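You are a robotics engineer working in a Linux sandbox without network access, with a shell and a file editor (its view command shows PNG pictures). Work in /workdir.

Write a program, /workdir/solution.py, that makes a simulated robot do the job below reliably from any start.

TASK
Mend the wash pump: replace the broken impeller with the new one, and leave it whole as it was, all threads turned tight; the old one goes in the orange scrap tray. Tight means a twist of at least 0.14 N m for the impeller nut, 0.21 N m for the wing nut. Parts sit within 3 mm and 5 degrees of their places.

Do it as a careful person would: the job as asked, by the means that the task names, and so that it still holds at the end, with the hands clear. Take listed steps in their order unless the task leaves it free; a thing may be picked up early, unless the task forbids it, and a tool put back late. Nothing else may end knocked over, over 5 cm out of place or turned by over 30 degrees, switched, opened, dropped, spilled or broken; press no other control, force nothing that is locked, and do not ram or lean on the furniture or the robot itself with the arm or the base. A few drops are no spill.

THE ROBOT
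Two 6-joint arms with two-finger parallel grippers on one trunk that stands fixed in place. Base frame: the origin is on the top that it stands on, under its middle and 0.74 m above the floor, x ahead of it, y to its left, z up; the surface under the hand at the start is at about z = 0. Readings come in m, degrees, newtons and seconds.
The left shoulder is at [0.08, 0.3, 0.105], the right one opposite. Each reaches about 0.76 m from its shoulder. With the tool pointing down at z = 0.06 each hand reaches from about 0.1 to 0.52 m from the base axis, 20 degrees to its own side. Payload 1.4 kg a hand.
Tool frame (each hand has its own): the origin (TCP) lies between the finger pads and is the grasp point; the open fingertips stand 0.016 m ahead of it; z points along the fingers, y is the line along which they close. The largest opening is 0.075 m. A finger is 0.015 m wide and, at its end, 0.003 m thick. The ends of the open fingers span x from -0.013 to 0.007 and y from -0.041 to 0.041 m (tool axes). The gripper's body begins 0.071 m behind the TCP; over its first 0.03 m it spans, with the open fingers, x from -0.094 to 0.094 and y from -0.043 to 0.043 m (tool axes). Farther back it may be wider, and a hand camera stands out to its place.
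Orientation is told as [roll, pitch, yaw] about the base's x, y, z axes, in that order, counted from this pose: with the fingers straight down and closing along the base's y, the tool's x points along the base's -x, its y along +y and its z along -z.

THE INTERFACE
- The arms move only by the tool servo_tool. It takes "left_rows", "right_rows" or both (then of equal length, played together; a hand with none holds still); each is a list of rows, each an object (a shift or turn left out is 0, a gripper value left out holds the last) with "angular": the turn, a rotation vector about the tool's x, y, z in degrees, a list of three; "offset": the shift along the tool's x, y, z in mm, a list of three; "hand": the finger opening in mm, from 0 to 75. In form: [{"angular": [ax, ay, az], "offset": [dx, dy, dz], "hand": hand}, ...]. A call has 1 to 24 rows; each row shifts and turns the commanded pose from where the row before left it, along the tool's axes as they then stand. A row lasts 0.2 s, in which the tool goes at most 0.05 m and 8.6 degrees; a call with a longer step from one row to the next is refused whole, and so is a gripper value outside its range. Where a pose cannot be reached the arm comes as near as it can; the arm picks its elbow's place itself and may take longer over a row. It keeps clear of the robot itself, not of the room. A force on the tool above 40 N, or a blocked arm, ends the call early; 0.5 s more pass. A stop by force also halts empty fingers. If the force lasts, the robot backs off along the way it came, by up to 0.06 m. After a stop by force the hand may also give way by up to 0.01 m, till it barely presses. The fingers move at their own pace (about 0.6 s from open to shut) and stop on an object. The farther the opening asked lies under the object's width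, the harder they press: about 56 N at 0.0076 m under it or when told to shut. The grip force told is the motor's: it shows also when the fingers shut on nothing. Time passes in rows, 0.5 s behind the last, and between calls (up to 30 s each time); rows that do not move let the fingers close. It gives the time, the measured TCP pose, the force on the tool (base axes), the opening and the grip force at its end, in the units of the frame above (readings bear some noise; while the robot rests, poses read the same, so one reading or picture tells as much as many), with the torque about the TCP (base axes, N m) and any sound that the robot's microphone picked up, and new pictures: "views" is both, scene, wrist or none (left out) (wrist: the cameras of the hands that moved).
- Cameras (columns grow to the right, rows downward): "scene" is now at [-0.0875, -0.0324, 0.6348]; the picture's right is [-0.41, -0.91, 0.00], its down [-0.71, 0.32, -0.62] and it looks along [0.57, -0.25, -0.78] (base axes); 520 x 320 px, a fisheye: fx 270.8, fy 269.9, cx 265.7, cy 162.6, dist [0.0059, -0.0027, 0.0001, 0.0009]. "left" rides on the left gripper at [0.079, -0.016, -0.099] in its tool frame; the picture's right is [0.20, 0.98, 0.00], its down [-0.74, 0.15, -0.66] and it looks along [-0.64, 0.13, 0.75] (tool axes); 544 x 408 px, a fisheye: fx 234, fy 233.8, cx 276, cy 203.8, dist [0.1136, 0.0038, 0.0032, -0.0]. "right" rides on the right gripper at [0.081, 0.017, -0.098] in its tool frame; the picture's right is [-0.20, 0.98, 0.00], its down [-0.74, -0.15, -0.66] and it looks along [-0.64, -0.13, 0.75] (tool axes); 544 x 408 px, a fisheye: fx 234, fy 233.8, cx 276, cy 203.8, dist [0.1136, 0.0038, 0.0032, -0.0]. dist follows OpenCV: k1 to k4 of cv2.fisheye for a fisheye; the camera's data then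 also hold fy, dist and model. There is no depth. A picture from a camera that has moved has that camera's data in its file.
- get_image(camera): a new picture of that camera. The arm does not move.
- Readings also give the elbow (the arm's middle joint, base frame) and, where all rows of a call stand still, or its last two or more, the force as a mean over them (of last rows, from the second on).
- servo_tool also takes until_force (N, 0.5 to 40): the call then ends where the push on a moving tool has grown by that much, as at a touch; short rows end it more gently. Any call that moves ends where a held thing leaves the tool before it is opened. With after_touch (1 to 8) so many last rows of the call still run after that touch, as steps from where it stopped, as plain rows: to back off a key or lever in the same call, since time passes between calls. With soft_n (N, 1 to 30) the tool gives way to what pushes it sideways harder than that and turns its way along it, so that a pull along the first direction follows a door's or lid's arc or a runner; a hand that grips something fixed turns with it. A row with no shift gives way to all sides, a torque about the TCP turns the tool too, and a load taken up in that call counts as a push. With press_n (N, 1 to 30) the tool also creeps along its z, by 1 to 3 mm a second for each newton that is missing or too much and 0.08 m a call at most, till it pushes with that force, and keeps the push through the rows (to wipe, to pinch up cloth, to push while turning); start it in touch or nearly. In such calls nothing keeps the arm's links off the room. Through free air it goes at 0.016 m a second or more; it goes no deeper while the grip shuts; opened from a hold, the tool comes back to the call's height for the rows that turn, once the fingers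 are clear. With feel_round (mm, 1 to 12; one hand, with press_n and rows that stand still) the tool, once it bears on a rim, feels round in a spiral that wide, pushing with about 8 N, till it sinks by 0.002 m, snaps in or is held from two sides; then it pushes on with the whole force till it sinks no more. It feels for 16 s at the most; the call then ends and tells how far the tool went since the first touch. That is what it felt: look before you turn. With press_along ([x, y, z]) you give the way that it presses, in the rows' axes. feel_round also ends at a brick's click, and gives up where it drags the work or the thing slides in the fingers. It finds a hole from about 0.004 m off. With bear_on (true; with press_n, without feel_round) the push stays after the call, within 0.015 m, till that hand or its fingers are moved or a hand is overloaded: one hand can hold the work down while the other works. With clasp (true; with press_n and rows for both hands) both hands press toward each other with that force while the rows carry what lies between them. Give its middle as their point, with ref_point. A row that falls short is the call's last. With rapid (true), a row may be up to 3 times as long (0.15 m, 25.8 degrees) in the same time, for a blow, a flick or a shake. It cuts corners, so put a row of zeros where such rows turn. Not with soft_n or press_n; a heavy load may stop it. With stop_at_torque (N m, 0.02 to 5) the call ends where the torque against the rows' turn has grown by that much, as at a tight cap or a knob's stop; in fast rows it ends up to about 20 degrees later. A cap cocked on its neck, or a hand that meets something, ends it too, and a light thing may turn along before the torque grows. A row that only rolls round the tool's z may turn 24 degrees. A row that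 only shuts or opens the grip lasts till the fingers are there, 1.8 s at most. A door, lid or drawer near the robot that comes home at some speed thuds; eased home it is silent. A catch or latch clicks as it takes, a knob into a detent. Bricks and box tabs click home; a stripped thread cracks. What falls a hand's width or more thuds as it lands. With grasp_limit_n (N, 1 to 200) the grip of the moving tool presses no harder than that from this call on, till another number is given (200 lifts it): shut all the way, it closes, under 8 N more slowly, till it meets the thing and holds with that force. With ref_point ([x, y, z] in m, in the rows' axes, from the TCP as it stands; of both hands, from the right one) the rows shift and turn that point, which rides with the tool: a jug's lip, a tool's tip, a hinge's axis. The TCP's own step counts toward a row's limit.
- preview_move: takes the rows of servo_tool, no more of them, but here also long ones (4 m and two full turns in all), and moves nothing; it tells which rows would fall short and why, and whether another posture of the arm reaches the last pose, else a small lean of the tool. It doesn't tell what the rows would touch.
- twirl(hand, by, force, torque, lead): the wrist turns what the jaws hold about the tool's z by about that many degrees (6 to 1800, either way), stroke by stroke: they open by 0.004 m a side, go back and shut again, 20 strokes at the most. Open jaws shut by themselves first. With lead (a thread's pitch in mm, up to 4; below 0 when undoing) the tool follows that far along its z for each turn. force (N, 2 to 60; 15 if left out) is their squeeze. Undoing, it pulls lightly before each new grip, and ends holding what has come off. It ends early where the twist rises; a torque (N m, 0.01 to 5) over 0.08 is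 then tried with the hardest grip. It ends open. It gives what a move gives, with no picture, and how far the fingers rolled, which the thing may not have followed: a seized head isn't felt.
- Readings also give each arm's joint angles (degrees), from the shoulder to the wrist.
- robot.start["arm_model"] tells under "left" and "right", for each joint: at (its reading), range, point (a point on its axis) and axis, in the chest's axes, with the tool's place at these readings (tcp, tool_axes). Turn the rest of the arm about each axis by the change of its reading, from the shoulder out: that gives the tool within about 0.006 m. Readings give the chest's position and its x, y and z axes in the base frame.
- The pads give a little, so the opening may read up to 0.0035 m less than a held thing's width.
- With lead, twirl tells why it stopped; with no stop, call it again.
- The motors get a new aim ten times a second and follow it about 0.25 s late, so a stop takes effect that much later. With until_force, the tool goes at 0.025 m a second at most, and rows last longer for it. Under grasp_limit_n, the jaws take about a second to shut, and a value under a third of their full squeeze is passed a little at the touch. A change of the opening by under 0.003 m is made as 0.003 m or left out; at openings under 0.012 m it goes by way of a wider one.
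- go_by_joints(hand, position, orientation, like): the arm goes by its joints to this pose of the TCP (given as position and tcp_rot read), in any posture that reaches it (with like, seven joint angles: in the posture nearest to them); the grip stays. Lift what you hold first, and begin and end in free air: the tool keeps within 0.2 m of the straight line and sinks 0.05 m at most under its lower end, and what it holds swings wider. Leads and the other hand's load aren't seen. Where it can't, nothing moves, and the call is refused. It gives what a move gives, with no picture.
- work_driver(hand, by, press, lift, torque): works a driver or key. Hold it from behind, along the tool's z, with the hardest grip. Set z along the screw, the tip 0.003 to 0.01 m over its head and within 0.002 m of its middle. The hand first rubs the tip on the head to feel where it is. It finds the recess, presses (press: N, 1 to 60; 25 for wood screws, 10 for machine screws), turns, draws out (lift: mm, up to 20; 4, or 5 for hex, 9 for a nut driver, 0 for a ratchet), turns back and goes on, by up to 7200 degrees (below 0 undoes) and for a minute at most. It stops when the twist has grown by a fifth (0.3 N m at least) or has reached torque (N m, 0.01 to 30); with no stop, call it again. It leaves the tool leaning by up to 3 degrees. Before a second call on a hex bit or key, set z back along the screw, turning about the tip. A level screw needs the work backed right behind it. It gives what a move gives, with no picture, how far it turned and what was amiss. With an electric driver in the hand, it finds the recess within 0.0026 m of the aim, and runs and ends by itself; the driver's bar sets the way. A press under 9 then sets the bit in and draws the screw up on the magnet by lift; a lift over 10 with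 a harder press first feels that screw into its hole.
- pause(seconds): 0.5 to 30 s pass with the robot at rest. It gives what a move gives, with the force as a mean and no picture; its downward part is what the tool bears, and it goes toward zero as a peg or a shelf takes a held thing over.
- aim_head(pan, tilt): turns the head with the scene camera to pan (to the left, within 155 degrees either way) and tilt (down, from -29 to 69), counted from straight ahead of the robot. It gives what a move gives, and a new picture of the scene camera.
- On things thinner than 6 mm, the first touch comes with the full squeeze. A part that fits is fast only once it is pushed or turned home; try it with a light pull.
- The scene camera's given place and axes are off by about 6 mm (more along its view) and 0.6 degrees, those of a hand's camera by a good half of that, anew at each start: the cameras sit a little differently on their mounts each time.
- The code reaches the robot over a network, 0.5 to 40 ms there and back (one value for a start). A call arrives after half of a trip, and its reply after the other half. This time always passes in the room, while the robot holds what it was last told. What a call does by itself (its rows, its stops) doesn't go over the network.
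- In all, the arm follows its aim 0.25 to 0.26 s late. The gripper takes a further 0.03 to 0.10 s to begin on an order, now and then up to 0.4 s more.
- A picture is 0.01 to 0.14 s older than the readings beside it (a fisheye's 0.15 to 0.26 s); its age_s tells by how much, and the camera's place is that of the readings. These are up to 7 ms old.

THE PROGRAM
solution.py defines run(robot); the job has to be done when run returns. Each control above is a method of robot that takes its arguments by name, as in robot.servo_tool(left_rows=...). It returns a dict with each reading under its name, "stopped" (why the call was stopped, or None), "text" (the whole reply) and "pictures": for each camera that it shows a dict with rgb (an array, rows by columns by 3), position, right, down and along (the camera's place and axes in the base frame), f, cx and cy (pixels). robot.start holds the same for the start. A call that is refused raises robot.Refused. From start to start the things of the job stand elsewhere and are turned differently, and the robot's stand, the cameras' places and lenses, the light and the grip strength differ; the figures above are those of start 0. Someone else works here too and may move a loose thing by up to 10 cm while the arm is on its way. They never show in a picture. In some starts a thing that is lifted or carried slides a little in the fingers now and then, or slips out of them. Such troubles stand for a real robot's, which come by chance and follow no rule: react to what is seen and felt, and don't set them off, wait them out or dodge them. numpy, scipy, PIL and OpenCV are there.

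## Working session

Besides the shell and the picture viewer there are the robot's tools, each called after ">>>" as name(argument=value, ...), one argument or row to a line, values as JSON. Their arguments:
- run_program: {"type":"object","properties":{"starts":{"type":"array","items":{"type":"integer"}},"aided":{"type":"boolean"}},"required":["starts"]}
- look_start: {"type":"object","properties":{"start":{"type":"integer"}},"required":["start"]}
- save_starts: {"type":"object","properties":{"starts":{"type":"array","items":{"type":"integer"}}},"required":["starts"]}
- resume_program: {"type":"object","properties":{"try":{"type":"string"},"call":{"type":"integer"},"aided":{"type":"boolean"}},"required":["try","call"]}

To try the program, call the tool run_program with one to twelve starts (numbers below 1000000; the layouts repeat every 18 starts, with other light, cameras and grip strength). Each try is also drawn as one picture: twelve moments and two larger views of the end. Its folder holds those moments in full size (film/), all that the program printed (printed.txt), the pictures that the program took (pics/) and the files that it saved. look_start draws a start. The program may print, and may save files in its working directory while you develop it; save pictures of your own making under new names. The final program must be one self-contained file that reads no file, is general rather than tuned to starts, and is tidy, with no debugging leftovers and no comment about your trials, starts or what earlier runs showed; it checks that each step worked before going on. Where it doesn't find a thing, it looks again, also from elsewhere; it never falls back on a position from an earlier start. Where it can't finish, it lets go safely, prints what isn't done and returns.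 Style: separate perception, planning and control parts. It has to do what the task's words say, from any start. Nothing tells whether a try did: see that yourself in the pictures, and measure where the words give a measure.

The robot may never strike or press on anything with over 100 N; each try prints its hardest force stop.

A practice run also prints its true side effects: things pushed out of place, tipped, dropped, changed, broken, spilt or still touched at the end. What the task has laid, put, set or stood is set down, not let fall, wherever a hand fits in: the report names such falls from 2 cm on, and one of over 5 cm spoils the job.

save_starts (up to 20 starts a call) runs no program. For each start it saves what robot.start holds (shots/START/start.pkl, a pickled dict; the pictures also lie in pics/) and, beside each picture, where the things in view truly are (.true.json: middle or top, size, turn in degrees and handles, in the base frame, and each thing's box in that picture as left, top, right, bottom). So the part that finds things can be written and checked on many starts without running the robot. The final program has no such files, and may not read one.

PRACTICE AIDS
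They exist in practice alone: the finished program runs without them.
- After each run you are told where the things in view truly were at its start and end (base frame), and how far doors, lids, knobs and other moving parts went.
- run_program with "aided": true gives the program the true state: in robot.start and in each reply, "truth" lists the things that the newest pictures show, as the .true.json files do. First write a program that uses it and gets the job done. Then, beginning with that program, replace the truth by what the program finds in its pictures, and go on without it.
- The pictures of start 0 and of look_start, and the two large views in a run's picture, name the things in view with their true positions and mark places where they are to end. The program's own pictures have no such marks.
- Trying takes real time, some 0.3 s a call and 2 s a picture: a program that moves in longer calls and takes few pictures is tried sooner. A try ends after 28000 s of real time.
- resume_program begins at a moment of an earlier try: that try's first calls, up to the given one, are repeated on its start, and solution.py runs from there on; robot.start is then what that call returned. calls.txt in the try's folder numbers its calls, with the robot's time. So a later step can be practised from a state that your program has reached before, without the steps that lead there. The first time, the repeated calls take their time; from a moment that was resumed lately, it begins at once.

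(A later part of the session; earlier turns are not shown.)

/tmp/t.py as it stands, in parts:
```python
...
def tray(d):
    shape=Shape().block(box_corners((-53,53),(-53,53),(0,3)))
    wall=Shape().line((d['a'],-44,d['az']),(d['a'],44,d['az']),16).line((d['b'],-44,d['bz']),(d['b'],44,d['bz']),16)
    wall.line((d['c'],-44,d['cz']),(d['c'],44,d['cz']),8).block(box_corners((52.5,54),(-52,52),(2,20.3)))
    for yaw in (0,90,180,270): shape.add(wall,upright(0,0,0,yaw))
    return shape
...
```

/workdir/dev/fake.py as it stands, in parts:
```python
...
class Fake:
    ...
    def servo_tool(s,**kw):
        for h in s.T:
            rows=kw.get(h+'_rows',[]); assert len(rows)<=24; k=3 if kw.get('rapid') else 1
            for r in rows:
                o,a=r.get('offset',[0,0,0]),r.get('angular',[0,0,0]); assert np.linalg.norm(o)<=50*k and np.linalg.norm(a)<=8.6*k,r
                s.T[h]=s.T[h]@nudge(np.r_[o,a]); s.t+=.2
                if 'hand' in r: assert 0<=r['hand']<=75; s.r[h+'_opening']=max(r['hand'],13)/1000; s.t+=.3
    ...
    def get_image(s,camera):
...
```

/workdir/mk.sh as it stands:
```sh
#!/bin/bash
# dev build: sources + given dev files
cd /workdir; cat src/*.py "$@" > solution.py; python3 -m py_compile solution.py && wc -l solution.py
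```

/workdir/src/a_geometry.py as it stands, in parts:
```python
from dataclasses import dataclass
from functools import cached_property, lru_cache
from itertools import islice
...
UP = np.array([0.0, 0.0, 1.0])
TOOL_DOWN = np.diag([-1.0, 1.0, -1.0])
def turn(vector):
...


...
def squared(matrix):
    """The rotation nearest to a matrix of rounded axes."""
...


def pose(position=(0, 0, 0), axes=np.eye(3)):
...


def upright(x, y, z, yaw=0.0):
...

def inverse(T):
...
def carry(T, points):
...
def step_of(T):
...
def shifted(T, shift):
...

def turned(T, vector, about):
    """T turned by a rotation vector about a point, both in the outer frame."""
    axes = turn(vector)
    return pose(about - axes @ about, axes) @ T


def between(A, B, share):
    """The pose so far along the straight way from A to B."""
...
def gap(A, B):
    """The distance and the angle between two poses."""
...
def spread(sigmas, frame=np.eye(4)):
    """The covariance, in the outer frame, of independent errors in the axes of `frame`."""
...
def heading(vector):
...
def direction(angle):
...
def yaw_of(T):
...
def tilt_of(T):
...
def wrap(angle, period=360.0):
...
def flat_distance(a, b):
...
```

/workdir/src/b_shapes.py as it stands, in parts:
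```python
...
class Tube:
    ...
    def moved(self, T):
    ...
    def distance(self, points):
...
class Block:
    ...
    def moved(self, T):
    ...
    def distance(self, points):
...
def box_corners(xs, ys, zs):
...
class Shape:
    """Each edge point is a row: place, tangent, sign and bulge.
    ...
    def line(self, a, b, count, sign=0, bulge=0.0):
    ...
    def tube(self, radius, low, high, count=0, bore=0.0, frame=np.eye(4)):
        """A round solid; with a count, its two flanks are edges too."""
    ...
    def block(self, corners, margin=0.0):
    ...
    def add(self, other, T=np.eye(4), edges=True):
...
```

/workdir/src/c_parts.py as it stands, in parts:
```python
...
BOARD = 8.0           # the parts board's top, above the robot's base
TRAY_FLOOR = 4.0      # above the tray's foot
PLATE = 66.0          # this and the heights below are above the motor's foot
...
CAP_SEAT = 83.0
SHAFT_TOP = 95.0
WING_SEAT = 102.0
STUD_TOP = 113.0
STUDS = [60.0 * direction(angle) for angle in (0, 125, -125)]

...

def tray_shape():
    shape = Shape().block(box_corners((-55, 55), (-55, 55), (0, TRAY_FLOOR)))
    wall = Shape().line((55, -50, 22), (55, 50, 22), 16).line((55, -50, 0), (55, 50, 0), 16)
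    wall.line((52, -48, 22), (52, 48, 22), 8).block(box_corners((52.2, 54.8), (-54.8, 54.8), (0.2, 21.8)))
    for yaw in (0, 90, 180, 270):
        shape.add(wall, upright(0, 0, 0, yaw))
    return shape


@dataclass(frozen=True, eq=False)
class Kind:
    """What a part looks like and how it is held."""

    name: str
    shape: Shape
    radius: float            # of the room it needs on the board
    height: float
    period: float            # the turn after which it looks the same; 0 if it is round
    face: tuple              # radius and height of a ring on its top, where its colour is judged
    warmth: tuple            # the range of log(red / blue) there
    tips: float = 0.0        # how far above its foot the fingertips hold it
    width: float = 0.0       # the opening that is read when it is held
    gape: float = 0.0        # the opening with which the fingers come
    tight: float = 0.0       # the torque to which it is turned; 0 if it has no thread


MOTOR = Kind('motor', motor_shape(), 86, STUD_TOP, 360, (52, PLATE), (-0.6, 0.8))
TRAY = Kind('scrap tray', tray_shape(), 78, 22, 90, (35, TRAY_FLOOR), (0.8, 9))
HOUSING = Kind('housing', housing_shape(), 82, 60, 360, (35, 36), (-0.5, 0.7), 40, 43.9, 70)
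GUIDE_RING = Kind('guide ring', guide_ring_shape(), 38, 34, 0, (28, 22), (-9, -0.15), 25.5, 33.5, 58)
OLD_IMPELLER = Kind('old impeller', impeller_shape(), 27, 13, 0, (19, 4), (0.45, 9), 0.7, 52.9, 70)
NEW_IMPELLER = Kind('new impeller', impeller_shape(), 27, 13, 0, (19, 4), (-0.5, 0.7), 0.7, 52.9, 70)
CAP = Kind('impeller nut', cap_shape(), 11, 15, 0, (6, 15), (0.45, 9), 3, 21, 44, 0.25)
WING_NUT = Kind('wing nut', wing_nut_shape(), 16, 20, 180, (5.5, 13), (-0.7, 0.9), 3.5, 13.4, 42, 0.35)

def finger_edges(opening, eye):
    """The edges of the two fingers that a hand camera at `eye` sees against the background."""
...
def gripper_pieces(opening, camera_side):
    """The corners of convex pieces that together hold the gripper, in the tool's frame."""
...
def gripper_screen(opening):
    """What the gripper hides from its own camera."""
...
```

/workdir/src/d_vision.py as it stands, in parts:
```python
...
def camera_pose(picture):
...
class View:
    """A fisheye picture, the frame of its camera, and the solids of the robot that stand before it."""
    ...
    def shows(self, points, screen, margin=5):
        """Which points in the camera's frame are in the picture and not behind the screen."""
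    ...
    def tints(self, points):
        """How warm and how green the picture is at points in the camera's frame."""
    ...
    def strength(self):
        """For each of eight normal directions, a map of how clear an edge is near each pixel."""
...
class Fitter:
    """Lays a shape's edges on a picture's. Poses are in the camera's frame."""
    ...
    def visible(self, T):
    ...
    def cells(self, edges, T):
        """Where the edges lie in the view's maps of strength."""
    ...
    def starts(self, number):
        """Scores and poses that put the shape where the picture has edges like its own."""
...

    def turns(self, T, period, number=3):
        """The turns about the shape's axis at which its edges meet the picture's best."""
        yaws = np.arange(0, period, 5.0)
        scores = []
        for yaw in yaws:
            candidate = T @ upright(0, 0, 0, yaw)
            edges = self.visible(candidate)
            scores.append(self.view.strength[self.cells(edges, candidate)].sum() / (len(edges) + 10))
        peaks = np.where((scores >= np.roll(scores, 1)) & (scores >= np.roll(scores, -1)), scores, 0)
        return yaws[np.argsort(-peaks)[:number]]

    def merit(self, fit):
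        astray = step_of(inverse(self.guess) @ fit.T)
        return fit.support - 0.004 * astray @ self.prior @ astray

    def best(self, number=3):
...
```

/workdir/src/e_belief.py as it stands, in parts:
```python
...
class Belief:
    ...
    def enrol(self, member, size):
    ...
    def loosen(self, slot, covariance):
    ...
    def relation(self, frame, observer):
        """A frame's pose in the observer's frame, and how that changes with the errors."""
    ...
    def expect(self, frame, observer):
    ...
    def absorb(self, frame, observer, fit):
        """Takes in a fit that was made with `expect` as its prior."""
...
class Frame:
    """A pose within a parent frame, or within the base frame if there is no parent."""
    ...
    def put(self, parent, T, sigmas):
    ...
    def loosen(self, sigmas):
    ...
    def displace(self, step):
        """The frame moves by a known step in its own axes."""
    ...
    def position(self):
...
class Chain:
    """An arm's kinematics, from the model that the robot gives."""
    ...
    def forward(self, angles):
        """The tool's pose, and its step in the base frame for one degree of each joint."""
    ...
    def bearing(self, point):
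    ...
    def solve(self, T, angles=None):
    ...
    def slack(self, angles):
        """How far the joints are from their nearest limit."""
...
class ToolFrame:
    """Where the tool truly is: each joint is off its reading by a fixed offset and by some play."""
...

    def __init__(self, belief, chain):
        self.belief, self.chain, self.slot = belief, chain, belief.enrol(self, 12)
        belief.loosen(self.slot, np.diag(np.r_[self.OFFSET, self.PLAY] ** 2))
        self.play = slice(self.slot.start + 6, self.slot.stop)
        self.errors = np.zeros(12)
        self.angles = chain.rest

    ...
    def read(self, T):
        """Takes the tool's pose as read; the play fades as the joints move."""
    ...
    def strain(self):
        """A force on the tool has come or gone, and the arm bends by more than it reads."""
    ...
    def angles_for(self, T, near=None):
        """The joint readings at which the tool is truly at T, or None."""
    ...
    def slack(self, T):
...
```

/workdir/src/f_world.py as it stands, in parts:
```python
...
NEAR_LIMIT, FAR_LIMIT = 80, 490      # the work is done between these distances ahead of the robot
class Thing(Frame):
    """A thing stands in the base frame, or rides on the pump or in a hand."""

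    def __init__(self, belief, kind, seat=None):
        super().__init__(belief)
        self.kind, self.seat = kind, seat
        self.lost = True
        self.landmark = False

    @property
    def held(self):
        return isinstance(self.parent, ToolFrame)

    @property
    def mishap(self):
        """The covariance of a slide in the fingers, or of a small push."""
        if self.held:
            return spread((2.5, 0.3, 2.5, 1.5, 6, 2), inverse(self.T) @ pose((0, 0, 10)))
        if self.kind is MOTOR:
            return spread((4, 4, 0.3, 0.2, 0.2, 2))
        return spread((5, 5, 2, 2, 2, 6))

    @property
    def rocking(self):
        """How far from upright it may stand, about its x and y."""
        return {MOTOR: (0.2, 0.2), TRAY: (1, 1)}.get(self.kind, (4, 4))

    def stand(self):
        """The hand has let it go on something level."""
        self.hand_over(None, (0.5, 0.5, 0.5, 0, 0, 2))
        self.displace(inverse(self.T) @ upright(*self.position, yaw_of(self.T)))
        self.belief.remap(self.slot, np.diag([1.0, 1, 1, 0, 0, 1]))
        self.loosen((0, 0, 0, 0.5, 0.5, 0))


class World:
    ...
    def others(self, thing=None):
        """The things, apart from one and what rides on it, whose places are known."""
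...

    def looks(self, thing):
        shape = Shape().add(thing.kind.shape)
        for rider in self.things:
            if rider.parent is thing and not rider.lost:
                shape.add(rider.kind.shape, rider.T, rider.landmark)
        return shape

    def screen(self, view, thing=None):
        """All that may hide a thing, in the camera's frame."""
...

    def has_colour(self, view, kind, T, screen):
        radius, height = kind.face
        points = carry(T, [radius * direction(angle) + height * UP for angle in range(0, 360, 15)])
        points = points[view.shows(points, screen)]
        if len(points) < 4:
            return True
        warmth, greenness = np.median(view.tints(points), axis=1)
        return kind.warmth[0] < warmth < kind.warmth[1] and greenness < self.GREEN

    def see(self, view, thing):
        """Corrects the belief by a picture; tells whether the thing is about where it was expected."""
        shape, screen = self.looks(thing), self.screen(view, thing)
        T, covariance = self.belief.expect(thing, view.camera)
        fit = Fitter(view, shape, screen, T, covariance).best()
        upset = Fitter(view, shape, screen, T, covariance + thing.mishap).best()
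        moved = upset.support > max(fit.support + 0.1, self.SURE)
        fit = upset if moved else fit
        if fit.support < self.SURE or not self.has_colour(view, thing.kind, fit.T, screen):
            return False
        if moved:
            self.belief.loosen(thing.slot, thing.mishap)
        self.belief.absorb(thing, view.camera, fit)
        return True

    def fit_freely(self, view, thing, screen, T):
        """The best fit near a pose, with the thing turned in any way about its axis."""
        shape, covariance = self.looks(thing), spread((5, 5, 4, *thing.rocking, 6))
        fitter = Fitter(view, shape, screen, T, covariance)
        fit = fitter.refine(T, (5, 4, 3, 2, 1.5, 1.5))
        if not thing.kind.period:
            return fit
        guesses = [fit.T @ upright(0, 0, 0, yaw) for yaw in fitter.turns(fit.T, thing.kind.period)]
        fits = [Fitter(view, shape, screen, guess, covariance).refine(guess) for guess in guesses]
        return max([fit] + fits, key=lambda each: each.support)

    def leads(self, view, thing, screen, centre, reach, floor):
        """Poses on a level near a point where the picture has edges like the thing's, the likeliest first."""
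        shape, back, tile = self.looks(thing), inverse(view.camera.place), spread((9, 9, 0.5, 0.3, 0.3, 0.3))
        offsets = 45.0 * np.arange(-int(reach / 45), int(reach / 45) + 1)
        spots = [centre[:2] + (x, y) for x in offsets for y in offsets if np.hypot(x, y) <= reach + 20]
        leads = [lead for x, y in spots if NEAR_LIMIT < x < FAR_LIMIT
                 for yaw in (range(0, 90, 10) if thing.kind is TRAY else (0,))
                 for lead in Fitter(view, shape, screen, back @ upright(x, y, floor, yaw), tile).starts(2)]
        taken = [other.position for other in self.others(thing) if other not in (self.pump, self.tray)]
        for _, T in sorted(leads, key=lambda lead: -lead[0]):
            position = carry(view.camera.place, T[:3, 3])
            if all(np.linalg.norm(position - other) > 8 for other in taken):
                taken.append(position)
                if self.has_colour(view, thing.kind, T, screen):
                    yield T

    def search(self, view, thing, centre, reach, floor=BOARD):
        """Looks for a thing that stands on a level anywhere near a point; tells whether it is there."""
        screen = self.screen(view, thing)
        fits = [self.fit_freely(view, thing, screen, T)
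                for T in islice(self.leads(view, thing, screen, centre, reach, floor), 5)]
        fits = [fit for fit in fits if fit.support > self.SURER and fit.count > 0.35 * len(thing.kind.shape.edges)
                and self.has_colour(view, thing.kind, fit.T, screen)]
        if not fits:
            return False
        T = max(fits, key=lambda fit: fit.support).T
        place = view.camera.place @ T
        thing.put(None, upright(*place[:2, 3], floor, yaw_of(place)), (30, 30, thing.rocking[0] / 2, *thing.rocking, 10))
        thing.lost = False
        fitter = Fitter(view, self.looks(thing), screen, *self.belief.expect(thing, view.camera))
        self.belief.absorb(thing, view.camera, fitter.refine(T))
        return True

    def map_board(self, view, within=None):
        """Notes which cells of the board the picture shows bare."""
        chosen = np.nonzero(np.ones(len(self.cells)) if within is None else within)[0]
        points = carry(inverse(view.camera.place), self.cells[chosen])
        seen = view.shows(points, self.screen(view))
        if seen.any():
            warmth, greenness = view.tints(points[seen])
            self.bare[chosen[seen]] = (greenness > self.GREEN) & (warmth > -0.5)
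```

```bash
cd /workdir; python3 - <<'E'
p='/workdir/src/c_parts.py'; s=open(p).read()
i=s.index('def tray_shape'); j=s.index('@dataclass')
s=s[:i]+'''def tray_shape():
    shape = Shape().block(box_corners((-53, 53), (-53, 53), (0, TRAY_FLOOR - 0.5)))
    wall = Shape().line((55, -44, 21), (55, 44, 21), 16).line((54.4, -44, 1), (54.4, 44, 1), 16)
    wall.line((52.3, -44, 21), (52.3, 44, 21), 6).block(box_corners((52.5, 54.2), (-52, 52), (1.5, 20.5)))
    for yaw in (0, 90, 180, 270):
        shape.add(wall, upright(0, 0, 0, yaw))
    return shape


'''+s[j:]
s=s.replace("(35, TRAY_FLOOR), (0.8, 9))","(42, TRAY_FLOOR), (0.42, 9))").replace("(19, 4), (0.45, 9)","(19, 4), (0.2, 9)").replace("(19, 4), (-0.5, 0.7)","(19, 4), (-0.5, 0.45)").replace("(6, 15), (0.45, 9)","(6, 15), (0.2, 9)").replace("(-9, -0.15)","(-9, -0.05)")
s=s.replace('''    gape: float = 0.0        # the opening with which the fingers come
''','''    gape: float = 0.0        # the opening with which the fingers come
    entry: float = 0.0       # how far above its seat it begins to be guided
''')
s=s.replace("40, 43.9, 70)","40, 43.9, 70, STUD_TOP - PLATE)").replace("25.5, 33.5, 58)","25.5, 33.5, 58, 16)").replace("0.7, 52.9, 70)","0.6, 52.9, 70, 24)").replace("3, 21, 44, 0.25)","3, 21, 44, 11, 0.25)").replace("3.5, 13.4, 42, 0.35)","3.5, 13.4, 42, 11, 0.35)")
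s=s.replace("SHAFT_TOP = 95.0","SHAFT_TOP = 94.0").replace("STUDS = [","THREAD = 6.0          # a nut leaves its thread this far above its seat; the pitch is 1 mm\nSTUDS = [")
open(p,'w').write(s)
p='/workdir/src/f_world.py'; s=open(p).read()
s=s.replace('''        if len(points) < 4:
            return True
''','''        if len(points) < 4:
            return if_hidden
''').replace("def has_colour(self, view, kind, T, screen):","def has_colour(self, view, kind, T, screen, if_hidden=False):").replace("not self.has_colour(view, thing.kind, fit.T, screen):\n            return False","not self.has_colour(view, thing.kind, fit.T, screen, True):\n            return False")
s=s.replace('''        leads = [lead for x, y in spots if NEAR_LIMIT < x < FAR_LIMIT
                 for yaw in (range(0, 90, 10) if thing.kind is TRAY else (0,))
                 for lead in Fitter(view, shape, screen, back @ upright(x, y, floor, yaw), tile).starts(2)]
''','''        guesses = [back @ upright(x, y, floor) for x, y in spots if NEAR_LIMIT < x < FAR_LIMIT]
        if thing.kind is TRAY:
            guesses = [T @ upright(0, 0, 0, yaw) for T in guesses if self.has_colour(view, TRAY, T, screen)
                       for yaw in range(0, 90, 10)]
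        leads = [lead for T in guesses for lead in Fitter(view, shape, screen, T, tile).starts(2)]
''').replace("(warmth > -0.5)","(warmth > -0.2)")
open(p,'w').write(s)
E
OMP_NUM_THREADS=1 python3 dev/test_find.py | cut -d'|' -f1,3
cat > src/g_planning.py <<'E'
# ======================================================================================
# Planning: how parts are held, where they are put, and ways that keep the gripper clear
# ======================================================================================

def down(position, yaw):
    """The tool pointing straight down, with its camera looking towards `yaw`."""
    return pose(position, turn((0, 0, yaw)) @ TOOL_DOWN)


def tool_yaw(T):
    return heading(T[:3, 1]) - 90


def raised(T, height):
    return shifted(T, height * UP)


def hold_of(kind, yaw, pitch):
    """The tool's pose in the frame of a part that it holds, pitched about the line of closing."""
    T = down((kind.tips + 16) * UP, yaw)
    T = turned(T, -pitch * T[:3, 1], (kind.tips + 6) * UP)
    return raised(T, kind.tips - carry(T, [(7, 0, 16), (-13, 0, 16)])[:, 2].min())


def within_reach(tool, T, slack=3.0, most=55.0):
    """T with the fingers leaning away from the arm's base as far as the wrist needs it, or None."""
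    axis, fingertips, lean = direction(tool.chain.bearing(T[:3, 3]) - 90), carry(T, (0, 0, 10)), 0.0
    while lean <= most:
        candidate = turned(T, lean * axis, fingertips)
        lack = slack - tool.slack(candidate)
        if lack <= 0:
            return candidate
        lean += min(0.2 + lack / 2, 4)
    return None


def skin(corners, spacing):
    """Points all over the convex hull of some corners."""
    points = []
    for triangle in corners[ConvexHull(corners).simplices]:
        count = int(np.linalg.norm(triangle - np.roll(triangle, 1, 0), axis=1).max() / spacing) + 1
        shares = np.array([(a, b, count - a - b) for a in range(count + 1) for b in range(count + 1 - a)])
        points.append(shares @ triangle / count)
    points = np.vstack([corners] + points)
    return points[np.unique(np.round(points / (0.7 * spacing)), axis=0, return_index=True)[1]]


@lru_cache(maxsize=None)
def gripper_points(opening, camera_side):
    spacings = (5, 9, 5, 9, 16, 18, 16)
    return np.vstack([skin(*pair) for pair in zip(gripper_pieces(opening, camera_side), spacings)])


@lru_cache(maxsize=None)
def part_points(kind):
    rims = [carry(solid.frame, [solid.radius * direction(angle) + z * UP
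                                for angle in range(0, 360, 20) for z in (solid.low, solid.high)])
            for solid in kind.shape.solids if isinstance(solid, Tube)]
    return np.vstack(rims + [kind.shape.edges[:, :3]])


def clearance(points, T, obstacles):
    return obstacles.distance(carry(T, points)).min()


class Planner:
    PITCHES = (0, 2, 4, 6, 8, 11, 14, 18, 22, 26, 30)
    MARGIN = 14.0
    PUMP_BERTH = 185.0    # from the pump's axis to a parked part, so that the gripper's body clears the pump

    def __init__(self, world, tools):
        self.world, self.tools = world, tools
        self.room = Shape().tube(50, -50, 700).block(box_corners((FAR_LIMIT + 10, 900), (-900, 900), (0, 270)))
        for tool in tools:
            self.room.tube(62, -50, 150, frame=pose(tool.chain.points[0] * (1, 1, 0)))

    def obstacles(self, without=None):
        shape = Shape().add(self.room)
        for thing in self.world.others(without):
            if not thing.held:
                shape.add(thing.kind.shape, thing.place, False)
        return shape

    def nearest_tools(self, point):
        return sorted(self.tools, key=lambda tool: flat_distance(tool.chain.points[0], point))

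    def route(self, tool, start, goal, points):
        """Joint angles that lead up, across and down with the points clear of everything, or None."""
        first, last = tool.angles_for(start, tool.angles), tool.angles_for(goal)
        if tool.chain.slack(last) < 0:
            return None
        obstacles = self.obstacles()
        ends = [(T[:3, 3], clearance(points, T, obstacles) - 2) for T in (start, goal)]

        def is_clear(a, b):
            for share in np.linspace(0, 1, int(np.abs(b - a).max() / 3) + 3)[1:]:
                T = tool.chain.forward(a + (b - a) * share + tool.bias)[0]
                needed = min([self.MARGIN] + [room + 0.25 * flat_distance(end, T[:3, 3]) for end, room in ends])
                if clearance(points, T, obstacles) < needed:
                    return False
            return True

        def above(T, height):
            if T[2, 3] > height - 5:
                return []
            T = within_reach(tool, raised(T, height - T[2, 3]))
            return [None if T is None else tool.angles_for(T)]

        if flat_distance(start[:3, 3], goal[:3, 3]) < 30 and is_clear(first, last):
            return [last]
        lowest = max(start[2, 3], goal[2, 3], BOARD + 45 + start[2, 3] - carry(start, points)[:, 2].min())
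        for height in lowest + np.arange(0, 200, 25):
            waypoints = above(start, height) + above(goal, height) + [last]
            if all(angles is not None for angles in waypoints) and all(map(is_clear, [first] + waypoints, waypoints)):
                return waypoints
        return None

    def awkwardness(self, tool, kind, T, lift, obstacles):
        """The cost of taking or leaving a part with the tool at T; infinite where that cannot be done."""
        if tool.slack(raised(T, lift)) < 1.5 or tool.slack(T) < 1.5:
            return np.inf
        points = gripper_points(int(kind.gape), tool.camera_side)
        room = clearance(points[points[:, 2] < 8], T, obstacles)
        twist = abs(wrap(tool_yaw(T) - tool.chain.bearing(T[:3, 3])))
        return twist / 30 + max(0, 16 - room) + 40 * abs(T[2, 1]) if room > 2 else np.inf

    def handiest(self, tool, part, hold, places, lift):
        """The cost and the best of some places for a part that is held so, or None."""
        obstacles = self.obstacles(part)
        options = [(self.awkwardness(tool, part.kind, place @ hold, lift, obstacles), place) for place in places]
        cost, place = min(options, key=lambda option: option[0])
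        return place if cost < np.inf else None

    def turned_ways(self, tool, hold, place):
        """A place turned about its axis so that the tool faces in various ways."""
        ahead = tool.chain.bearing(place[:3, 3]) - tool_yaw(place @ hold)
        return [place @ upright(0, 0, 0, ahead + twist) for twist in range(-90, 91, 30)]

    def on_pump(self, tool, part, hold):
        """The part's place on the pump, if the tool can bring it there."""
        seat, lift = self.world.pump.place @ part.seat, part.kind.entry + 4
        if part.kind.tight:
            ways = self.turned_ways(tool, hold, seat)
            return ways[-1] if min(tool.slack(raised(way @ hold, lift)) for way in ways[2:5]) > 0.5 else None
        keeps_its_turn = part.kind in (HOUSING, GUIDE_RING)
        return self.handiest(tool, part, hold, [seat] if keeps_its_turn else self.turned_ways(tool, hold, seat), lift)

    def in_tray(self, tool, part, hold):
        floor = upright(*self.world.tray.position + TRAY_FLOOR * UP)
        return self.handiest(tool, part, hold, self.turned_ways(tool, hold, floor), 10)

    def on_board(self, tool, part, hold):
        """A free place on the board: large parts stay near the pump, small ones go to the far edge."""
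        world, kind = self.world, part.kind
        spots = world.cells[world.bare & (world.cells[:, :2] % 15 == 5).all(1)]
        away = np.hypot(*(spots - world.pump.position)[:, :2].T)
        reach = np.hypot(*(spots - tool.chain.points[0])[:, :2].T)
        order = np.argsort(away + 3 * np.maximum(reach - 350, 0) - (2 * spots[:, 0] if kind.radius < 20 else 0))
        order = order[((away > self.PUMP_BERTH - 0.3 * kind.radius) & (reach > 175) & (reach < 470))[order]]
        obstacles, tried = self.obstacles(part), []
        for spot in spots[order]:
            if obstacles.distance([spot + 5 * UP])[0] < min(kind.radius, 50) + 28:
                continue
            if any(flat_distance(spot, other) < 30 for other in tried):
                continue
            ways = [upright(*spot, yaw_of(part.place))] if kind is HOUSING else self.turned_ways(tool, hold, pose(spot))
            if self.has_room(part, ways[0], obstacles):
                place = self.handiest(tool, part, hold, ways, 10)
                tried.append(spot)
                if place is not None or len(tried) == 5:
                    return place
        return None

    def has_room(self, part, place, obstacles):
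        points = carry(place, part_points(part.kind))
        return self.world.is_bare(points) and obstacles.distance(points).min() > 24

    def grasp(self, part, destination):
        """A tool and a hold with which a part can be taken and brought to its destination, or None."""
        kind, obstacles = part.kind, self.obstacles(part)
        seated = part.parent is self.world.pump
        for pitch in self.PITCHES:
            for tool in self.nearest_tools(part.position):
                ahead = tool.chain.bearing(part.position) - yaw_of(part.place)
                yaws = (0, 180) if kind is WING_NUT else ahead + np.arange(-105, 106, 15)
                holds = [hold_of(kind, yaw, pitch) for yaw in yaws]
                if seated and kind.tight:
                    holds = holds[:1] if self.on_pump(tool, part, holds[0]) is not None else []
                else:
                    lift = kind.entry + 4 if seated else 10
                    costs = [self.awkwardness(tool, kind, part.place @ hold, lift, obstacles) for hold in holds]
                    holds = [holds[index] for index in np.argsort(costs) if costs[index] < np.inf]
                for hold in holds[:len(holds) if kind in (HOUSING, GUIDE_RING) and not seated else 1]:
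                    if destination(tool, part, hold) is not None:
                        return tool, hold
        return None


E
python3 - <<'E'
p='/workdir/src/f_world.py'; s=open(p).read()
s=s.rstrip('\n')+'''

    def is_bare(self, points):
        """Whether the board is bare under some points and a little way round them."""
        low, high = points.min(0)[:2] - 12, points.max(0)[:2] + 12
        under = ((self.cells[:, :2] >= low) & (self.cells[:, :2] <= high)).all(1)
        return low[0] > NEAR_LIMIT and self.bare[under].mean() > 0.985


'''
open(p,'w').write(s)
p='/workdir/src/e_belief.py'; s=open(p).read()
s=s.replace('''    def __init__(self, belief, chain):
        self.belief, self.chain, self.slot = belief, chain, belief.enrol(self, 12)
''','''    def __init__(self, belief, chain, camera_side):
        self.belief, self.chain, self.camera_side, self.slot = belief, chain, camera_side, belief.enrol(self, 12)
''')
open(p,'w').write(s)
E
```

```text
r1 | p tray 1 [0.63 0.62 0.54] 2.5s e[ 4. -0.] y-1 
r3 | p tray 1 [0.68 0.68 0.42] 3.0s e[-5.  6.] y1 
r6 | p tray 1 [0.52 0.5  0.49] 3.0s e[-4.  0.] y-0 
r12 | p tray 0 [0.47 0.44 0.43] 2.2s 
r14 | p tray 1 [0.72 0.71 0.69] 2.3s e[-6. -5.] y0 
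r15 | p tray 1 [0.63 0.63 0.62] 2.2s e[ 5. -3.] y-2 
s0 | p tray 0 [0.6  0.43 0.37] 2.4s 
s1 | p tray 1 [0.66 0.65 0.64] 2.5s e[ 5. -1.] y1 
s2 | p tray 1 [0.53 0.53 0.52] 2.6s e[-4. -9.] y1 
s3 | p tray 1 [0.7  0.69 0.67] 3.0s e[-4.  6.] y-0 
s4 | p tray 1 [0.7 0.7 0.6] 1.4s e[-1. -1.] y0 
s5 | p tray 1 [0.59 0.58 0.55] 2.7s e[13. -1.] y2 
s6 | p tray 1 [0.56 0.55 0.55] 2.9s e[-2.  3.] y-0 
s7 | p tray 1 [0.56 0.56 0.55] 2.7s e[3. 4.] y-0 
s8 | p tray 1 [0.59 0.58 0.46] 2.5s e[-1. -2.] y1 
s9 | p tray 1 [0.59 0.59 0.53] 2.3s e[-5. -4.] y-3 
s10 | p tray 1 [0.53 0.51 0.46] 2.5s e[17.  8.] y2 
s11 | p tray 1 [0.66 0.65 0.51] 2.4s e[-3.  2.] y2 
s12 | p tray 1 [0.58 0.54 0.49] 2.4s e[  63. -191.] y-37 
s13 | p tray 0 [0.39 0.38 0.34] 2.5s 
s14 | p tray 1 [0.73 0.72 0.72] 2.3s e[-1. -5.] y-0 
s15 | p tray 1 [0.58 0.57 0.57] 2.3s e[ 6. -5.] y1 
s16 | p tray 1 [0.59 0.59 0.59] 2.6s e[-2.  0.] y2 
s17 | p tray 1 [0.52 0.52 0.51] 2.6s e[-2.  3.] y0 
```

```bash
cd /workdir; python3 - <<'E'
p='/workdir/src/f_world.py'; s=open(p).read()
i=s.index('    def has_colour'); j=s.index('    def see(')
s=s[:i]+'''    def colour_share(self, view, kind, T, screen):
        """How much of a thing's top has its colour; a half if too little of it shows."""
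        radius, height = kind.face
        points = carry(T, [radius * direction(angle) + height * UP for angle in range(0, 360, 15)])
        points = points[view.shows(points, screen)]
        if len(points) < 5:
            return 0.5
        warmth, greenness = view.tints(points)
        return np.mean((kind.warmth[0] < warmth) & (warmth < kind.warmth[1]) & (greenness < self.GREEN))

    def see_fingers(self, view, tool, opening):
        """Corrects the place of a hand's camera by the fingers; tells whether they were found."""
        T, covariance = self.belief.expect(tool, view.camera)
        fit = Fitter(view, finger_edges(opening, inverse(T)[:3, 3]), Shape(), T, covariance).best(5)
        if fit.support > self.SURE:
            self.belief.absorb(tool, view.camera, fit)
        return fit.support > self.SURE

'''+s[j:]
s=s.replace("not self.has_colour(view, thing.kind, fit.T, screen, True):","self.colour_share(view, thing.kind, fit.T, screen) < 0.5:")
s=s.replace("if self.has_colour(view, TRAY, T, screen)","if self.colour_share(view, TRAY, T, screen) > 0.5")
s=s.replace("if self.has_colour(view, thing.kind, T, screen):","if self.colour_share(view, thing.kind, T, screen) > 0.55:")
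s=s.replace("and self.has_colour(view, thing.kind, fit.T, screen)]","and self.colour_share(view, thing.kind, fit.T, screen) > 0.75]")
s=s.replace("spread((5, 5, 4, *thing.rocking, 6))","spread((5, 5, 5, 4, 4, 6))")
s=s.replace('''    @property
    def rocking(self):
        """How far from upright it may stand, about its x and y."""
        return {MOTOR: (0.2, 0.2), TRAY: (1, 1)}.get(self.kind, (4, 4))

''','')
s=s.replace('''        thing.put(None, upright(*place[:2, 3], floor, yaw_of(place)), (30, 30, thing.rocking[0] / 2, *thing.rocking, 10))
        thing.lost = False
''','''        rocking = {MOTOR: 0.15, TRAY: 1.5}.get(thing.kind, 5)
        thing.put(None, upright(*place[:2, 3], floor, yaw_of(place)), (30, 30, 0.3 + rocking / 2, rocking, rocking, 10))
        thing.lost = False
''')
s=s.replace('''    def fit_freely(''','''    def turn_scores(self, view, thing):
        """How well the picture agrees with each turn of a thing about its axis, in steps of five degrees."""
        T, covariance = self.belief.expect(thing, view.camera)
        return Fitter(view, thing.kind.shape, self.screen(view, thing), T, covariance).turn_scores(T, thing.kind.period)

    def fit_freely(''')
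s=s.replace('''        guesses = [fit.T @ upright(0, 0, 0, yaw) for yaw in fitter.turns(fit.T, thing.kind.period)]
''','''        scores = fitter.turn_scores(fit.T, thing.kind.period)
        peaks = np.where((scores >= np.roll(scores, 1)) & (scores >= np.roll(scores, -1)), scores, 0)
        guesses = [fit.T @ upright(0, 0, 0, 5 * index) for index in np.argsort(-peaks)[:3]]
''')
s=s.replace('''        self.landmark = False
''','''        self.landmark = False     # whether its edges count in fitting what it rides on
        self.unwound = 0.0        # of a nut on the pump: the turns from its seat
''')
s=s.replace('''    def stand(self):''','''    @property
    def off_seat(self):
        return inverse(self.seat) @ self.belief.relation(self, self.pump)[0]

    def take(self, tool):
        """The fingers have shut on it, which has set it square and midway between them."""
        T = inverse(tool.place) @ self.place
        T = turned(T, (np.degrees(np.arcsin(T[1, 2])) * -1, 0, 0), carry(T, self.kind.tips * UP))
        self.put(tool, shifted(T, (0, -carry(T, self.kind.tips * UP)[1], 0)), np.zeros(6))
        self.belief.loosen(self.slot, self.in_fingers((0.7, 0.2, 0.7, 0.8, 1.5, 7 if self.kind is WING_NUT else 1)))
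        self.landmark = False

    def in_fingers(self, sigmas):
        """The covariance of errors along and about the axes of the tool that holds it."""
        return spread(sigmas, inverse(self.T) @ pose((0, 0, 10)))

    def stand(self):''')
s=s.replace("return spread((2.5, 0.3, 2.5, 1.5, 6, 2), inverse(self.T) @ pose((0, 0, 10)))","return self.in_fingers((2.5, 0.3, 2.5, 1.5, 6, 3))")
s=s.replace('''    @property
    def off_seat(self):
        return inverse(self.seat) @ self.belief.relation(self, self.pump)[0]

''','')
s=s.replace('''    def looks(self, thing):''','''    def off_seat(self, part):
        """A part's pose in the frame of its seat."""
        return inverse(self.pump.place @ part.seat) @ part.place

    def looks(self, thing):''')
open(p,'w').write(s)
p='/workdir/src/d_vision.py'; s=open(p).read()
i=s.index('    def turns('); j=s.index('    def merit')
s=s[:i]+'''    def turn_scores(self, T, period):
        """How well the edges meet the picture's as the shape turns about its axis in steps of five degrees."""
        scores = []
        for yaw in np.arange(0, period, 5):
            candidate = T @ upright(0, 0, 0, yaw)
            edges = self.visible(candidate)
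            scores.append(self.view.strength[self.cells(edges, candidate)].sum() / (len(edges) + 10))
        return np.array(scores)

'''+s[j:]
open(p,'w').write(s)
E
cat > src/h_hand.py <<'E'
# ======================================================================================
# Control: the head, and one arm with its gripper and camera. Poses are true ones, not readings.
# ======================================================================================

class Trouble(Exception):
    """A step did not work out."""


class Head:
    def __init__(self, robot, belief):
        self.robot, self.neck = robot, Frame(belief)
        self.camera = Frame(belief, self.neck, np.eye(4), (5, 5, 9, 0.6, 0.6, 0.6))

    def look(self, pan):
        picture = self.robot.aim_head(pan=pan, tilt=62 - abs(pan) / 7)['pictures']['scene']
        self.neck.put(None, camera_pose(picture), (1, 1, 1, 0.1, 0.1, 0.1))
        return View(picture, self.camera, Shape())


class Hand:
    MOST_ROWS = 24

    def __init__(self, robot, side, belief):
        start = robot.start
        chest = pose(np.array(start['chest position']) * 1000, squared(np.array(start['chest axes'], float).T))
        self.robot, self.side = robot, side
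        self.chain = Chain(start['arm_model'][side], chest)
        self.tool = ToolFrame(belief, self.chain, 1 if side == 'right' else -1)
        self.note(start)
        self.aim = self.reading
        self.mount = inverse(self.reading) @ camera_pose(start['pictures'][side])
        self.camera = Frame(belief, self.tool, self.mount, (3, 3, 4.5, 0.4, 0.4, 0.4))
        self.load = None
        self.still, self.retired = True, False

    def note(self, reply):
        def value(name):
            return np.array(reply[f'{self.side}_{name}'], float)

        axes = Rotation.from_euler('xyz', value('tcp_rot'), degrees=True).as_matrix() @ TOOL_DOWN
        self.reading = pose(value('position') * 1000, axes)
        self.force = value('mean force' if f'{self.side}_mean force' in reply else 'wrist_force')
        self.torque, self.opening, self.squeeze = value('wrist_torque'), value('opening') * 1000, value('grasp_force')
        self.tool.read(self.reading)

    @property
    def place(self):
        return self.tool.place

    @property
    def aimed(self):
        """The true pose that the arm was last sent to."""
        return self.chain.forward(self.chain.solve(self.aim, self.tool.angles) + self.tool.bias)[0]

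    @property
    def miss(self):
        """The step from where the arm is read to where it was sent, which friction has left."""
        return step_of(inverse(self.reading) @ self.aim)

    @property
    def points(self):
        """Points all over the gripper and its load, in the tool's frame."""
        points = gripper_points(5 * int(np.ceil(self.opening / 5)), self.tool.camera_side)
        return np.vstack([points, carry(self.load.T, part_points(self.load.kind))]) if self.load else points

    def holds(self, kind):
        return self.squeeze > 5 and abs(self.opening - kind.width) < 2.5

    def play(self, rows, **options):
        """Sends rows; tells whether they all ran."""
        for first in range(0, len(rows), self.MOST_ROWS):
            reply = self.robot.servo_tool(**{f'{self.side}_rows': rows[first:first + self.MOST_ROWS]}, **options)
            self.note(reply)
            stopped = reply['stopped'] or 'out of reach' in reply['text']
            self.still = not stopped and len(rows) > 1 and not rows[-1] and not rows[-2]
            if stopped:
                self.aim = self.reading
            if self.load and ('left the tool' in (reply['stopped'] or '') or not self.holds(self.load.kind)):
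                part, self.load = self.load, None
                part.put(None, part.place, np.ones(6))
                part.lost = True
                raise Trouble(f'the {part.kind.name} has slipped out of the fingers')
            if stopped:
                return False
        return True

    def rows_along(self, readings, pace, swing):
        rows = []
        for goal in readings:
            start = self.aim
            distance, angle = gap(start, goal)
            count = max(1, int(np.ceil(distance / pace - 1e-6)), int(np.ceil(angle / swing - 1e-6)))
            for number in range(count):
                following = between(start, goal, (number + 1) / count)
                step = step_of(inverse(self.aim) @ following)
                rows.append({'offset': step[:3].tolist(), 'angular': step[3:].tolist()})
                self.aim = following
        return rows

    def rows_through(self, poses, pace=30.0, swing=8.0):
        """Rows that lead through true poses, leaning a little where the wrist is at its limit."""
        poses = [within_reach(self.tool, T, 0.3, 6) for T in poses]
        if any(T is None for T in poses):
            raise Trouble(f'the {self.side} arm cannot reach there')
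        return self.rows_along([self.chain.forward(self.tool.angles_for(T))[0] for T in poses], pace, swing)

    def move(self, T, pace=30.0, trim=False, **options):
        """Goes straight to a pose; with trim it also makes up for its sideways miss so far."""
        start, miss, up = self.aimed, np.clip(self.miss, -4, 4), self.reading[2, :3]
        distance, angle = gap(start, T)
        count = int(np.ceil(max(distance / 30, angle / 7, 0.01)))
        rows = self.rows_through([between(start, T, (n + 1) / count) for n in range(count)], pace, 7.5)
        if trim:
            rows[0]['offset'] = (rows[0]['offset'] + 0.8 * (miss[:3] - up * (up @ miss[:3]))).tolist()
            rows[0]['angular'] = (rows[0]['angular'] + 0.8 * np.clip(miss[3:], -0.7, 0.7)).tolist()
        return self.play(rows + [{}, {}], **options)

    def swing(self, waypoints, opening=None):
        """Goes through joint angles, each leg straight in the joints."""
        readings, start = [], self.chain.solve(self.aim, self.tool.angles)
        for goal in waypoints:
            distance, angle = gap(self.chain.forward(start)[0], self.chain.forward(goal)[0])
            count = int(np.ceil(max(distance / 27, angle / 7.3, np.abs(goal - start).max() / 9, 0.01)))
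            readings += [self.chain.forward(start + (goal - start) * (n + 1) / count)[0] for n in range(count)]
            start = goal
        rows = self.rows_along(readings, 40.0, 8.5)
        if opening is not None:
            rows[len(rows) // 2]['hand'] = float(opening)
        return self.play(rows + [{}, {}])

    def settle(self, tolerance=0.6, tries=2):
        """Makes up for what friction leaves between the aim and the reading."""
        for _ in range(tries):
            miss = np.clip(self.miss, -4, 4)
            if np.linalg.norm(miss[:3]) < tolerance and np.linalg.norm(miss[3:]) < tolerance:
                break
            self.play([{'offset': miss[:3].tolist(), 'angular': miss[3:].tolist()}, {}, {}])

    def grip(self, opening):
        self.play([{'hand': float(opening)}, {}, {}])

    def look(self):
        if not self.still:
            self.play([{}, {}])
        picture = self.robot.get_image(camera=self.side)['pictures'][self.side]
        self.reading = camera_pose(picture) @ inverse(self.mount)
        self.tool.read(self.reading)
        return View(picture, self.camera, Shape().add(gripper_screen(round(float(self.opening))), inverse(self.camera.T)))


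class Arms:
    """Both arms. One works at a time, while the other waits to the side."""

    WAITING_HEIGHT = 185.0

    def __init__(self, robot, world):
        self.hands = [Hand(robot, side, world.belief) for side in ('left', 'right')]
        self.planner = Planner(world, [hand.tool for hand in self.hands])

    def hand_of(self, tool):
        return next(hand for hand in self.hands if hand.tool is tool)

    def travel(self, hand, T, opening=None):
        """Brings a hand to a pose, leaning as it must, by a clear way."""
        for other in self.hands:
            if other is not hand:
                self.retire(other)
        hand.retired = False
        self.go(hand, T, opening)

    def go(self, hand, T, opening=None):
        goal, points = within_reach(hand.tool, T), hand.points
        if opening is not None:
            points = np.vstack([points, gripper_points(int(opening), hand.tool.camera_side)])
        waypoints = None if goal is None else self.planner.route(hand.tool, hand.aimed, goal, points)
        if waypoints is None:
            raise Trouble(f'there is no clear way for the {hand.side} arm')
        if not hand.swing(waypoints, opening):
            raise Trouble(f'the {hand.side} arm was stopped on its way')

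    def retire(self, hand):
        if not hand.retired:
            outward = -55 * hand.tool.camera_side
            self.go(hand, down(hand.chain.points[0] * (1, 1, 0) + 260 * direction(outward) + self.WAITING_HEIGHT * UP, outward))
            hand.retired = True

    def rise(self, hand, height):
        """Straight up, for as long as nothing holds the hand back; tells whether it got there."""
        goal = within_reach(hand.tool, raised(hand.aimed, height), 1.0)
        return goal is not None and hand.move(goal, 20 if hand.load is None else 8)


E
cat > src/i_lookout.py <<'E'
# ======================================================================================
# Control: where the cameras are taken to learn about the arms and to find things
# ======================================================================================

class Lookout:
    PUMP_OUTLOOKS = ((20, 190, 0), (10, 175, -80), (20, 165, 0), (10, 175, 80), (40, 185, 30))

    def __init__(self, robot, world, arms):
        self.world, self.arms, self.head = world, arms, Head(robot, world.belief)
        self.middle = np.array([(NEAR_LIMIT + FAR_LIMIT) / 2, 0, 0])

    def survey(self):
        """Takes the arms out of the head's view, finds the things and maps the bare board."""
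        world = self.world
        for hand in self.arms.hands:
            self.arms.retire(hand)
        for pan in (0, -35, 35):
            view = self.head.look(pan)
            for thing in (world.pump, world.tray, world.new):
                if thing.lost:
                    world.search(view, thing, self.middle, 620)
            world.map_board(view, ~world.bare)
            if not any(thing.lost for thing in world.things):
                break
        if world.pump.lost:
            self.find(world.pump)

    def calibrate(self):
        """Learns how each hand's camera and joints are off, and how the wing nuts are turned."""
        world, scores = self.world, 0
        for hand in self.arms.hands:
            self.learn_camera(hand)
            for short, height, twist in self.PUMP_OUTLOOKS:
                self.hover(hand, world.pump.position, height, twist, short)
                view = self.spot(hand, world.pump)
                scores = scores + np.array([world.turn_scores(view, nut) for nut in world.nuts])
        for nut, row in zip(world.nuts, scores):
            nut.displace(upright(0, 0, 0, 5 * np.argmax(row)))

    def learn_camera(self, hand):
        found = 0
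        for bearing in (0, 25, -25):
            place = hand.chain.points[0] * (1, 1, 0) + 240 * direction(bearing) + 180 * UP
            self.arms.travel(hand, down(place, bearing), 45)
            for opening in (45, 15, 75):
                hand.grip(opening)
                found += self.world.see_fingers(hand.look(), hand.tool, hand.opening)
            if found >= 3:
                return
        if not found:
            raise Trouble(f'the {hand.side} camera does not show the fingers')

    def hover(self, hand, point, height, twist=0.0, short=0.0):
        """Holds a hand's camera over a point."""
        bearing = hand.chain.bearing(point)
        reach = max(flat_distance(point, hand.chain.points[0]) - short, 170)
        place = hand.chain.points[0] * (1, 1, 0) + reach * direction(bearing) + height * UP
        self.arms.travel(hand, down(place, bearing + twist), None if hand.load else 75)

    def spot(self, hand, thing):
        """Looks where a thing should be, and round there if it has been moved."""
        view = hand.look()
        if self.world.see(view, thing) or self.world.search(view, thing, thing.position, 135):
            return view
        thing.lost = True
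        raise Trouble(f'the {thing.kind.name} is not where it was')

    def look_round(self, thing, point, twists=(0, -70, 70)):
        """Looks for a thing near a point with a hand's camera; tells whether it was found."""
        world, point = self.world, np.array(point)
        hands = [self.arms.hand_of(tool) for tool in self.arms.planner.nearest_tools(point)]
        near_pump = not world.pump.lost and thing is not world.pump and flat_distance(point, world.pump.position) < 150
        height = 190 if near_pump or thing.kind.radius > 50 else 130
        for twist in twists:
            try:
                self.hover(hands[0], point, height, twist, 10)
            except Trouble:
                continue
            view = hands[0].look()
            if near_pump and world.see(view, world.pump) and thing.seat is not None and world.search_pump(view, thing):
                return True
            if world.search(view, thing, point, 180):
                return True
        return False

    def find(self, thing):
        """Looks for a lost thing where it was last, then with the head, then all over the table."""
        if np.any(thing.position) and self.look_round(thing, thing.position):
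            return
        if thing.kind.radius > 20:
            for pan in (0, -35, 35):
                for hand in self.arms.hands:
                    self.arms.retire(hand)
                if self.world.search(self.head.look(pan), thing, self.middle, 620):
                    thing.lost = True
                    if self.look_round(thing, thing.position):
                        return
        points = [(x, y, 0) for x in (190, 350) for y in range(-450, 451, 180)]
        for point in sorted(points, key=lambda point: flat_distance(point, thing.position)):
            if self.look_round(thing, point, (0,)):
                return
        raise Trouble(f'the {thing.kind.name} cannot be found')


E
cat > src/j_nuts.py <<'E'
# ======================================================================================
# Control: turning a nut on the pump
# ======================================================================================

class Spanner:
    """Works a nut half a turn at a time. A twist is the tool's yaw from straight away from its arm."""

    LIGHT = 3.0           # how far under the nut's width the fingers are sent for spinning it
    SNUG = 0.09           # the torque that tells that the nut has come down on its seat

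    def __init__(self, world, hand, nut, pitch):
        self.world, self.hand, self.nut, self.pitch = world, hand, nut, pitch
        self.ahead = hand.chain.bearing(nut.position)

    @property
    def twist(self):
        return wrap(tool_yaw(self.hand.aimed) - self.ahead)

    @property
    def first_twist(self):
        """Where the fingers take hold to undo the nut: for a wing nut, on the faces of its wings."""
        if self.nut.kind.period:
            return wrap(yaw_of(self.nut.place) - self.ahead + 18, 180) - 18
        return -90.0

    def pose_at(self, twist, lift=0.0):
        place = self.nut.place
        return raised(place @ hold_of(self.nut.kind, self.ahead + twist - yaw_of(place), self.pitch), lift)

    def rows_to(self, twist, step, lift=0.0, lead=0.0):
        start = self.twist
        shares = np.linspace(0, 1, int(np.ceil(abs(twist - start) / step - 0.05)) + 1)[1:]
        poses = [self.pose_at(start + share * (twist - start), lift + share * lead) for share in shares]
        return self.hand.rows_through(poses, 40.0, 25.5)

    def turn_to(self, twist, step, hard=False, press=0.0, **options):
        """Shuts on the nut and turns it, following its thread; tells whether it went all the way."""
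        hand, nut, start = self.hand, self.nut, self.twist
        height = np.clip(nut.unwound, 0, THREAD)
        lead = np.clip(nut.unwound + (twist - start) / 360, 0, THREAD) - height
        shut = [] if hand.squeeze > (35 if hard else 5) else [{'hand': 0.0 if hard else nut.kind.width - self.LIGHT}]
        done = hand.play(shut + self.rows_to(twist, step, -press, lead) + [{}], rapid=True, **options)
        nut.unwound += (self.twist - start) / 360
        nut.displace(upright(0, 0, np.clip(nut.unwound, 0, THREAD) - height, self.twist - start))
        return done

    def go_back(self, twist, look=False):
        """Opens and turns the hand alone, for a new stroke."""
        hand = self.hand
        if not hand.play([{'hand': float(self.nut.kind.gape)}] + self.rows_to(twist, 22.5) + [{}] * (1 + look), rapid=True):
            raise Trouble(f'the fingers have caught on the {self.nut.kind.name}')
        self.world.pump.loosen((0.15, 0.15, 0, 0, 0, 0.1))
        if look:
            self.world.see(hand.look(), self.world.pump)
            hand.move(self.pose_at(twist), trim=True)

    def take_hold(self):
        """Shuts on the nut; where its wings are in the way, tries again a little further round."""
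        hand, nut = self.hand, self.nut
        for _ in range(6):
            hand.grip(nut.kind.width - self.LIGHT)
            if hand.holds(nut.kind):
                if nut.kind.period:
                    nut.displace(upright(0, 0, 0, wrap(tool_yaw(hand.aimed) - yaw_of(nut.place), 180)))
                return
            if hand.opening < nut.kind.width:
                break
            self.go_back(wrap(self.twist - 30 + 18, 180) - 18)
        hand.grip(nut.kind.gape)
        nut.lost = True
        raise Trouble(f'the fingers do not get hold of the {nut.kind.name}')

    def undo(self):
        """Turns the nut off its thread and lifts it off the pin."""
        hand, nut = self.hand, self.nut
        self.take_hold()
        for stroke in range(24):
            seized = nut.unwound < 0.2
            self.turn_to(90, 8 if seized and stroke == 0 else 22.5, hard=seized)
            if not hand.holds(nut.kind):
                self.go_back(self.twist - 30)
                self.take_hold()
                continue
            if nut.unwound > THREAD + 0.25:
                hand.grip(nut.kind.width - 4.5)
                if hand.move(self.pose_at(90, nut.kind.entry - THREAD + 4), 1.5, until_force=9):
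                    nut.displace(pose((nut.kind.entry - THREAD + 4) * UP))
                    return
                hand.move(self.pose_at(90))
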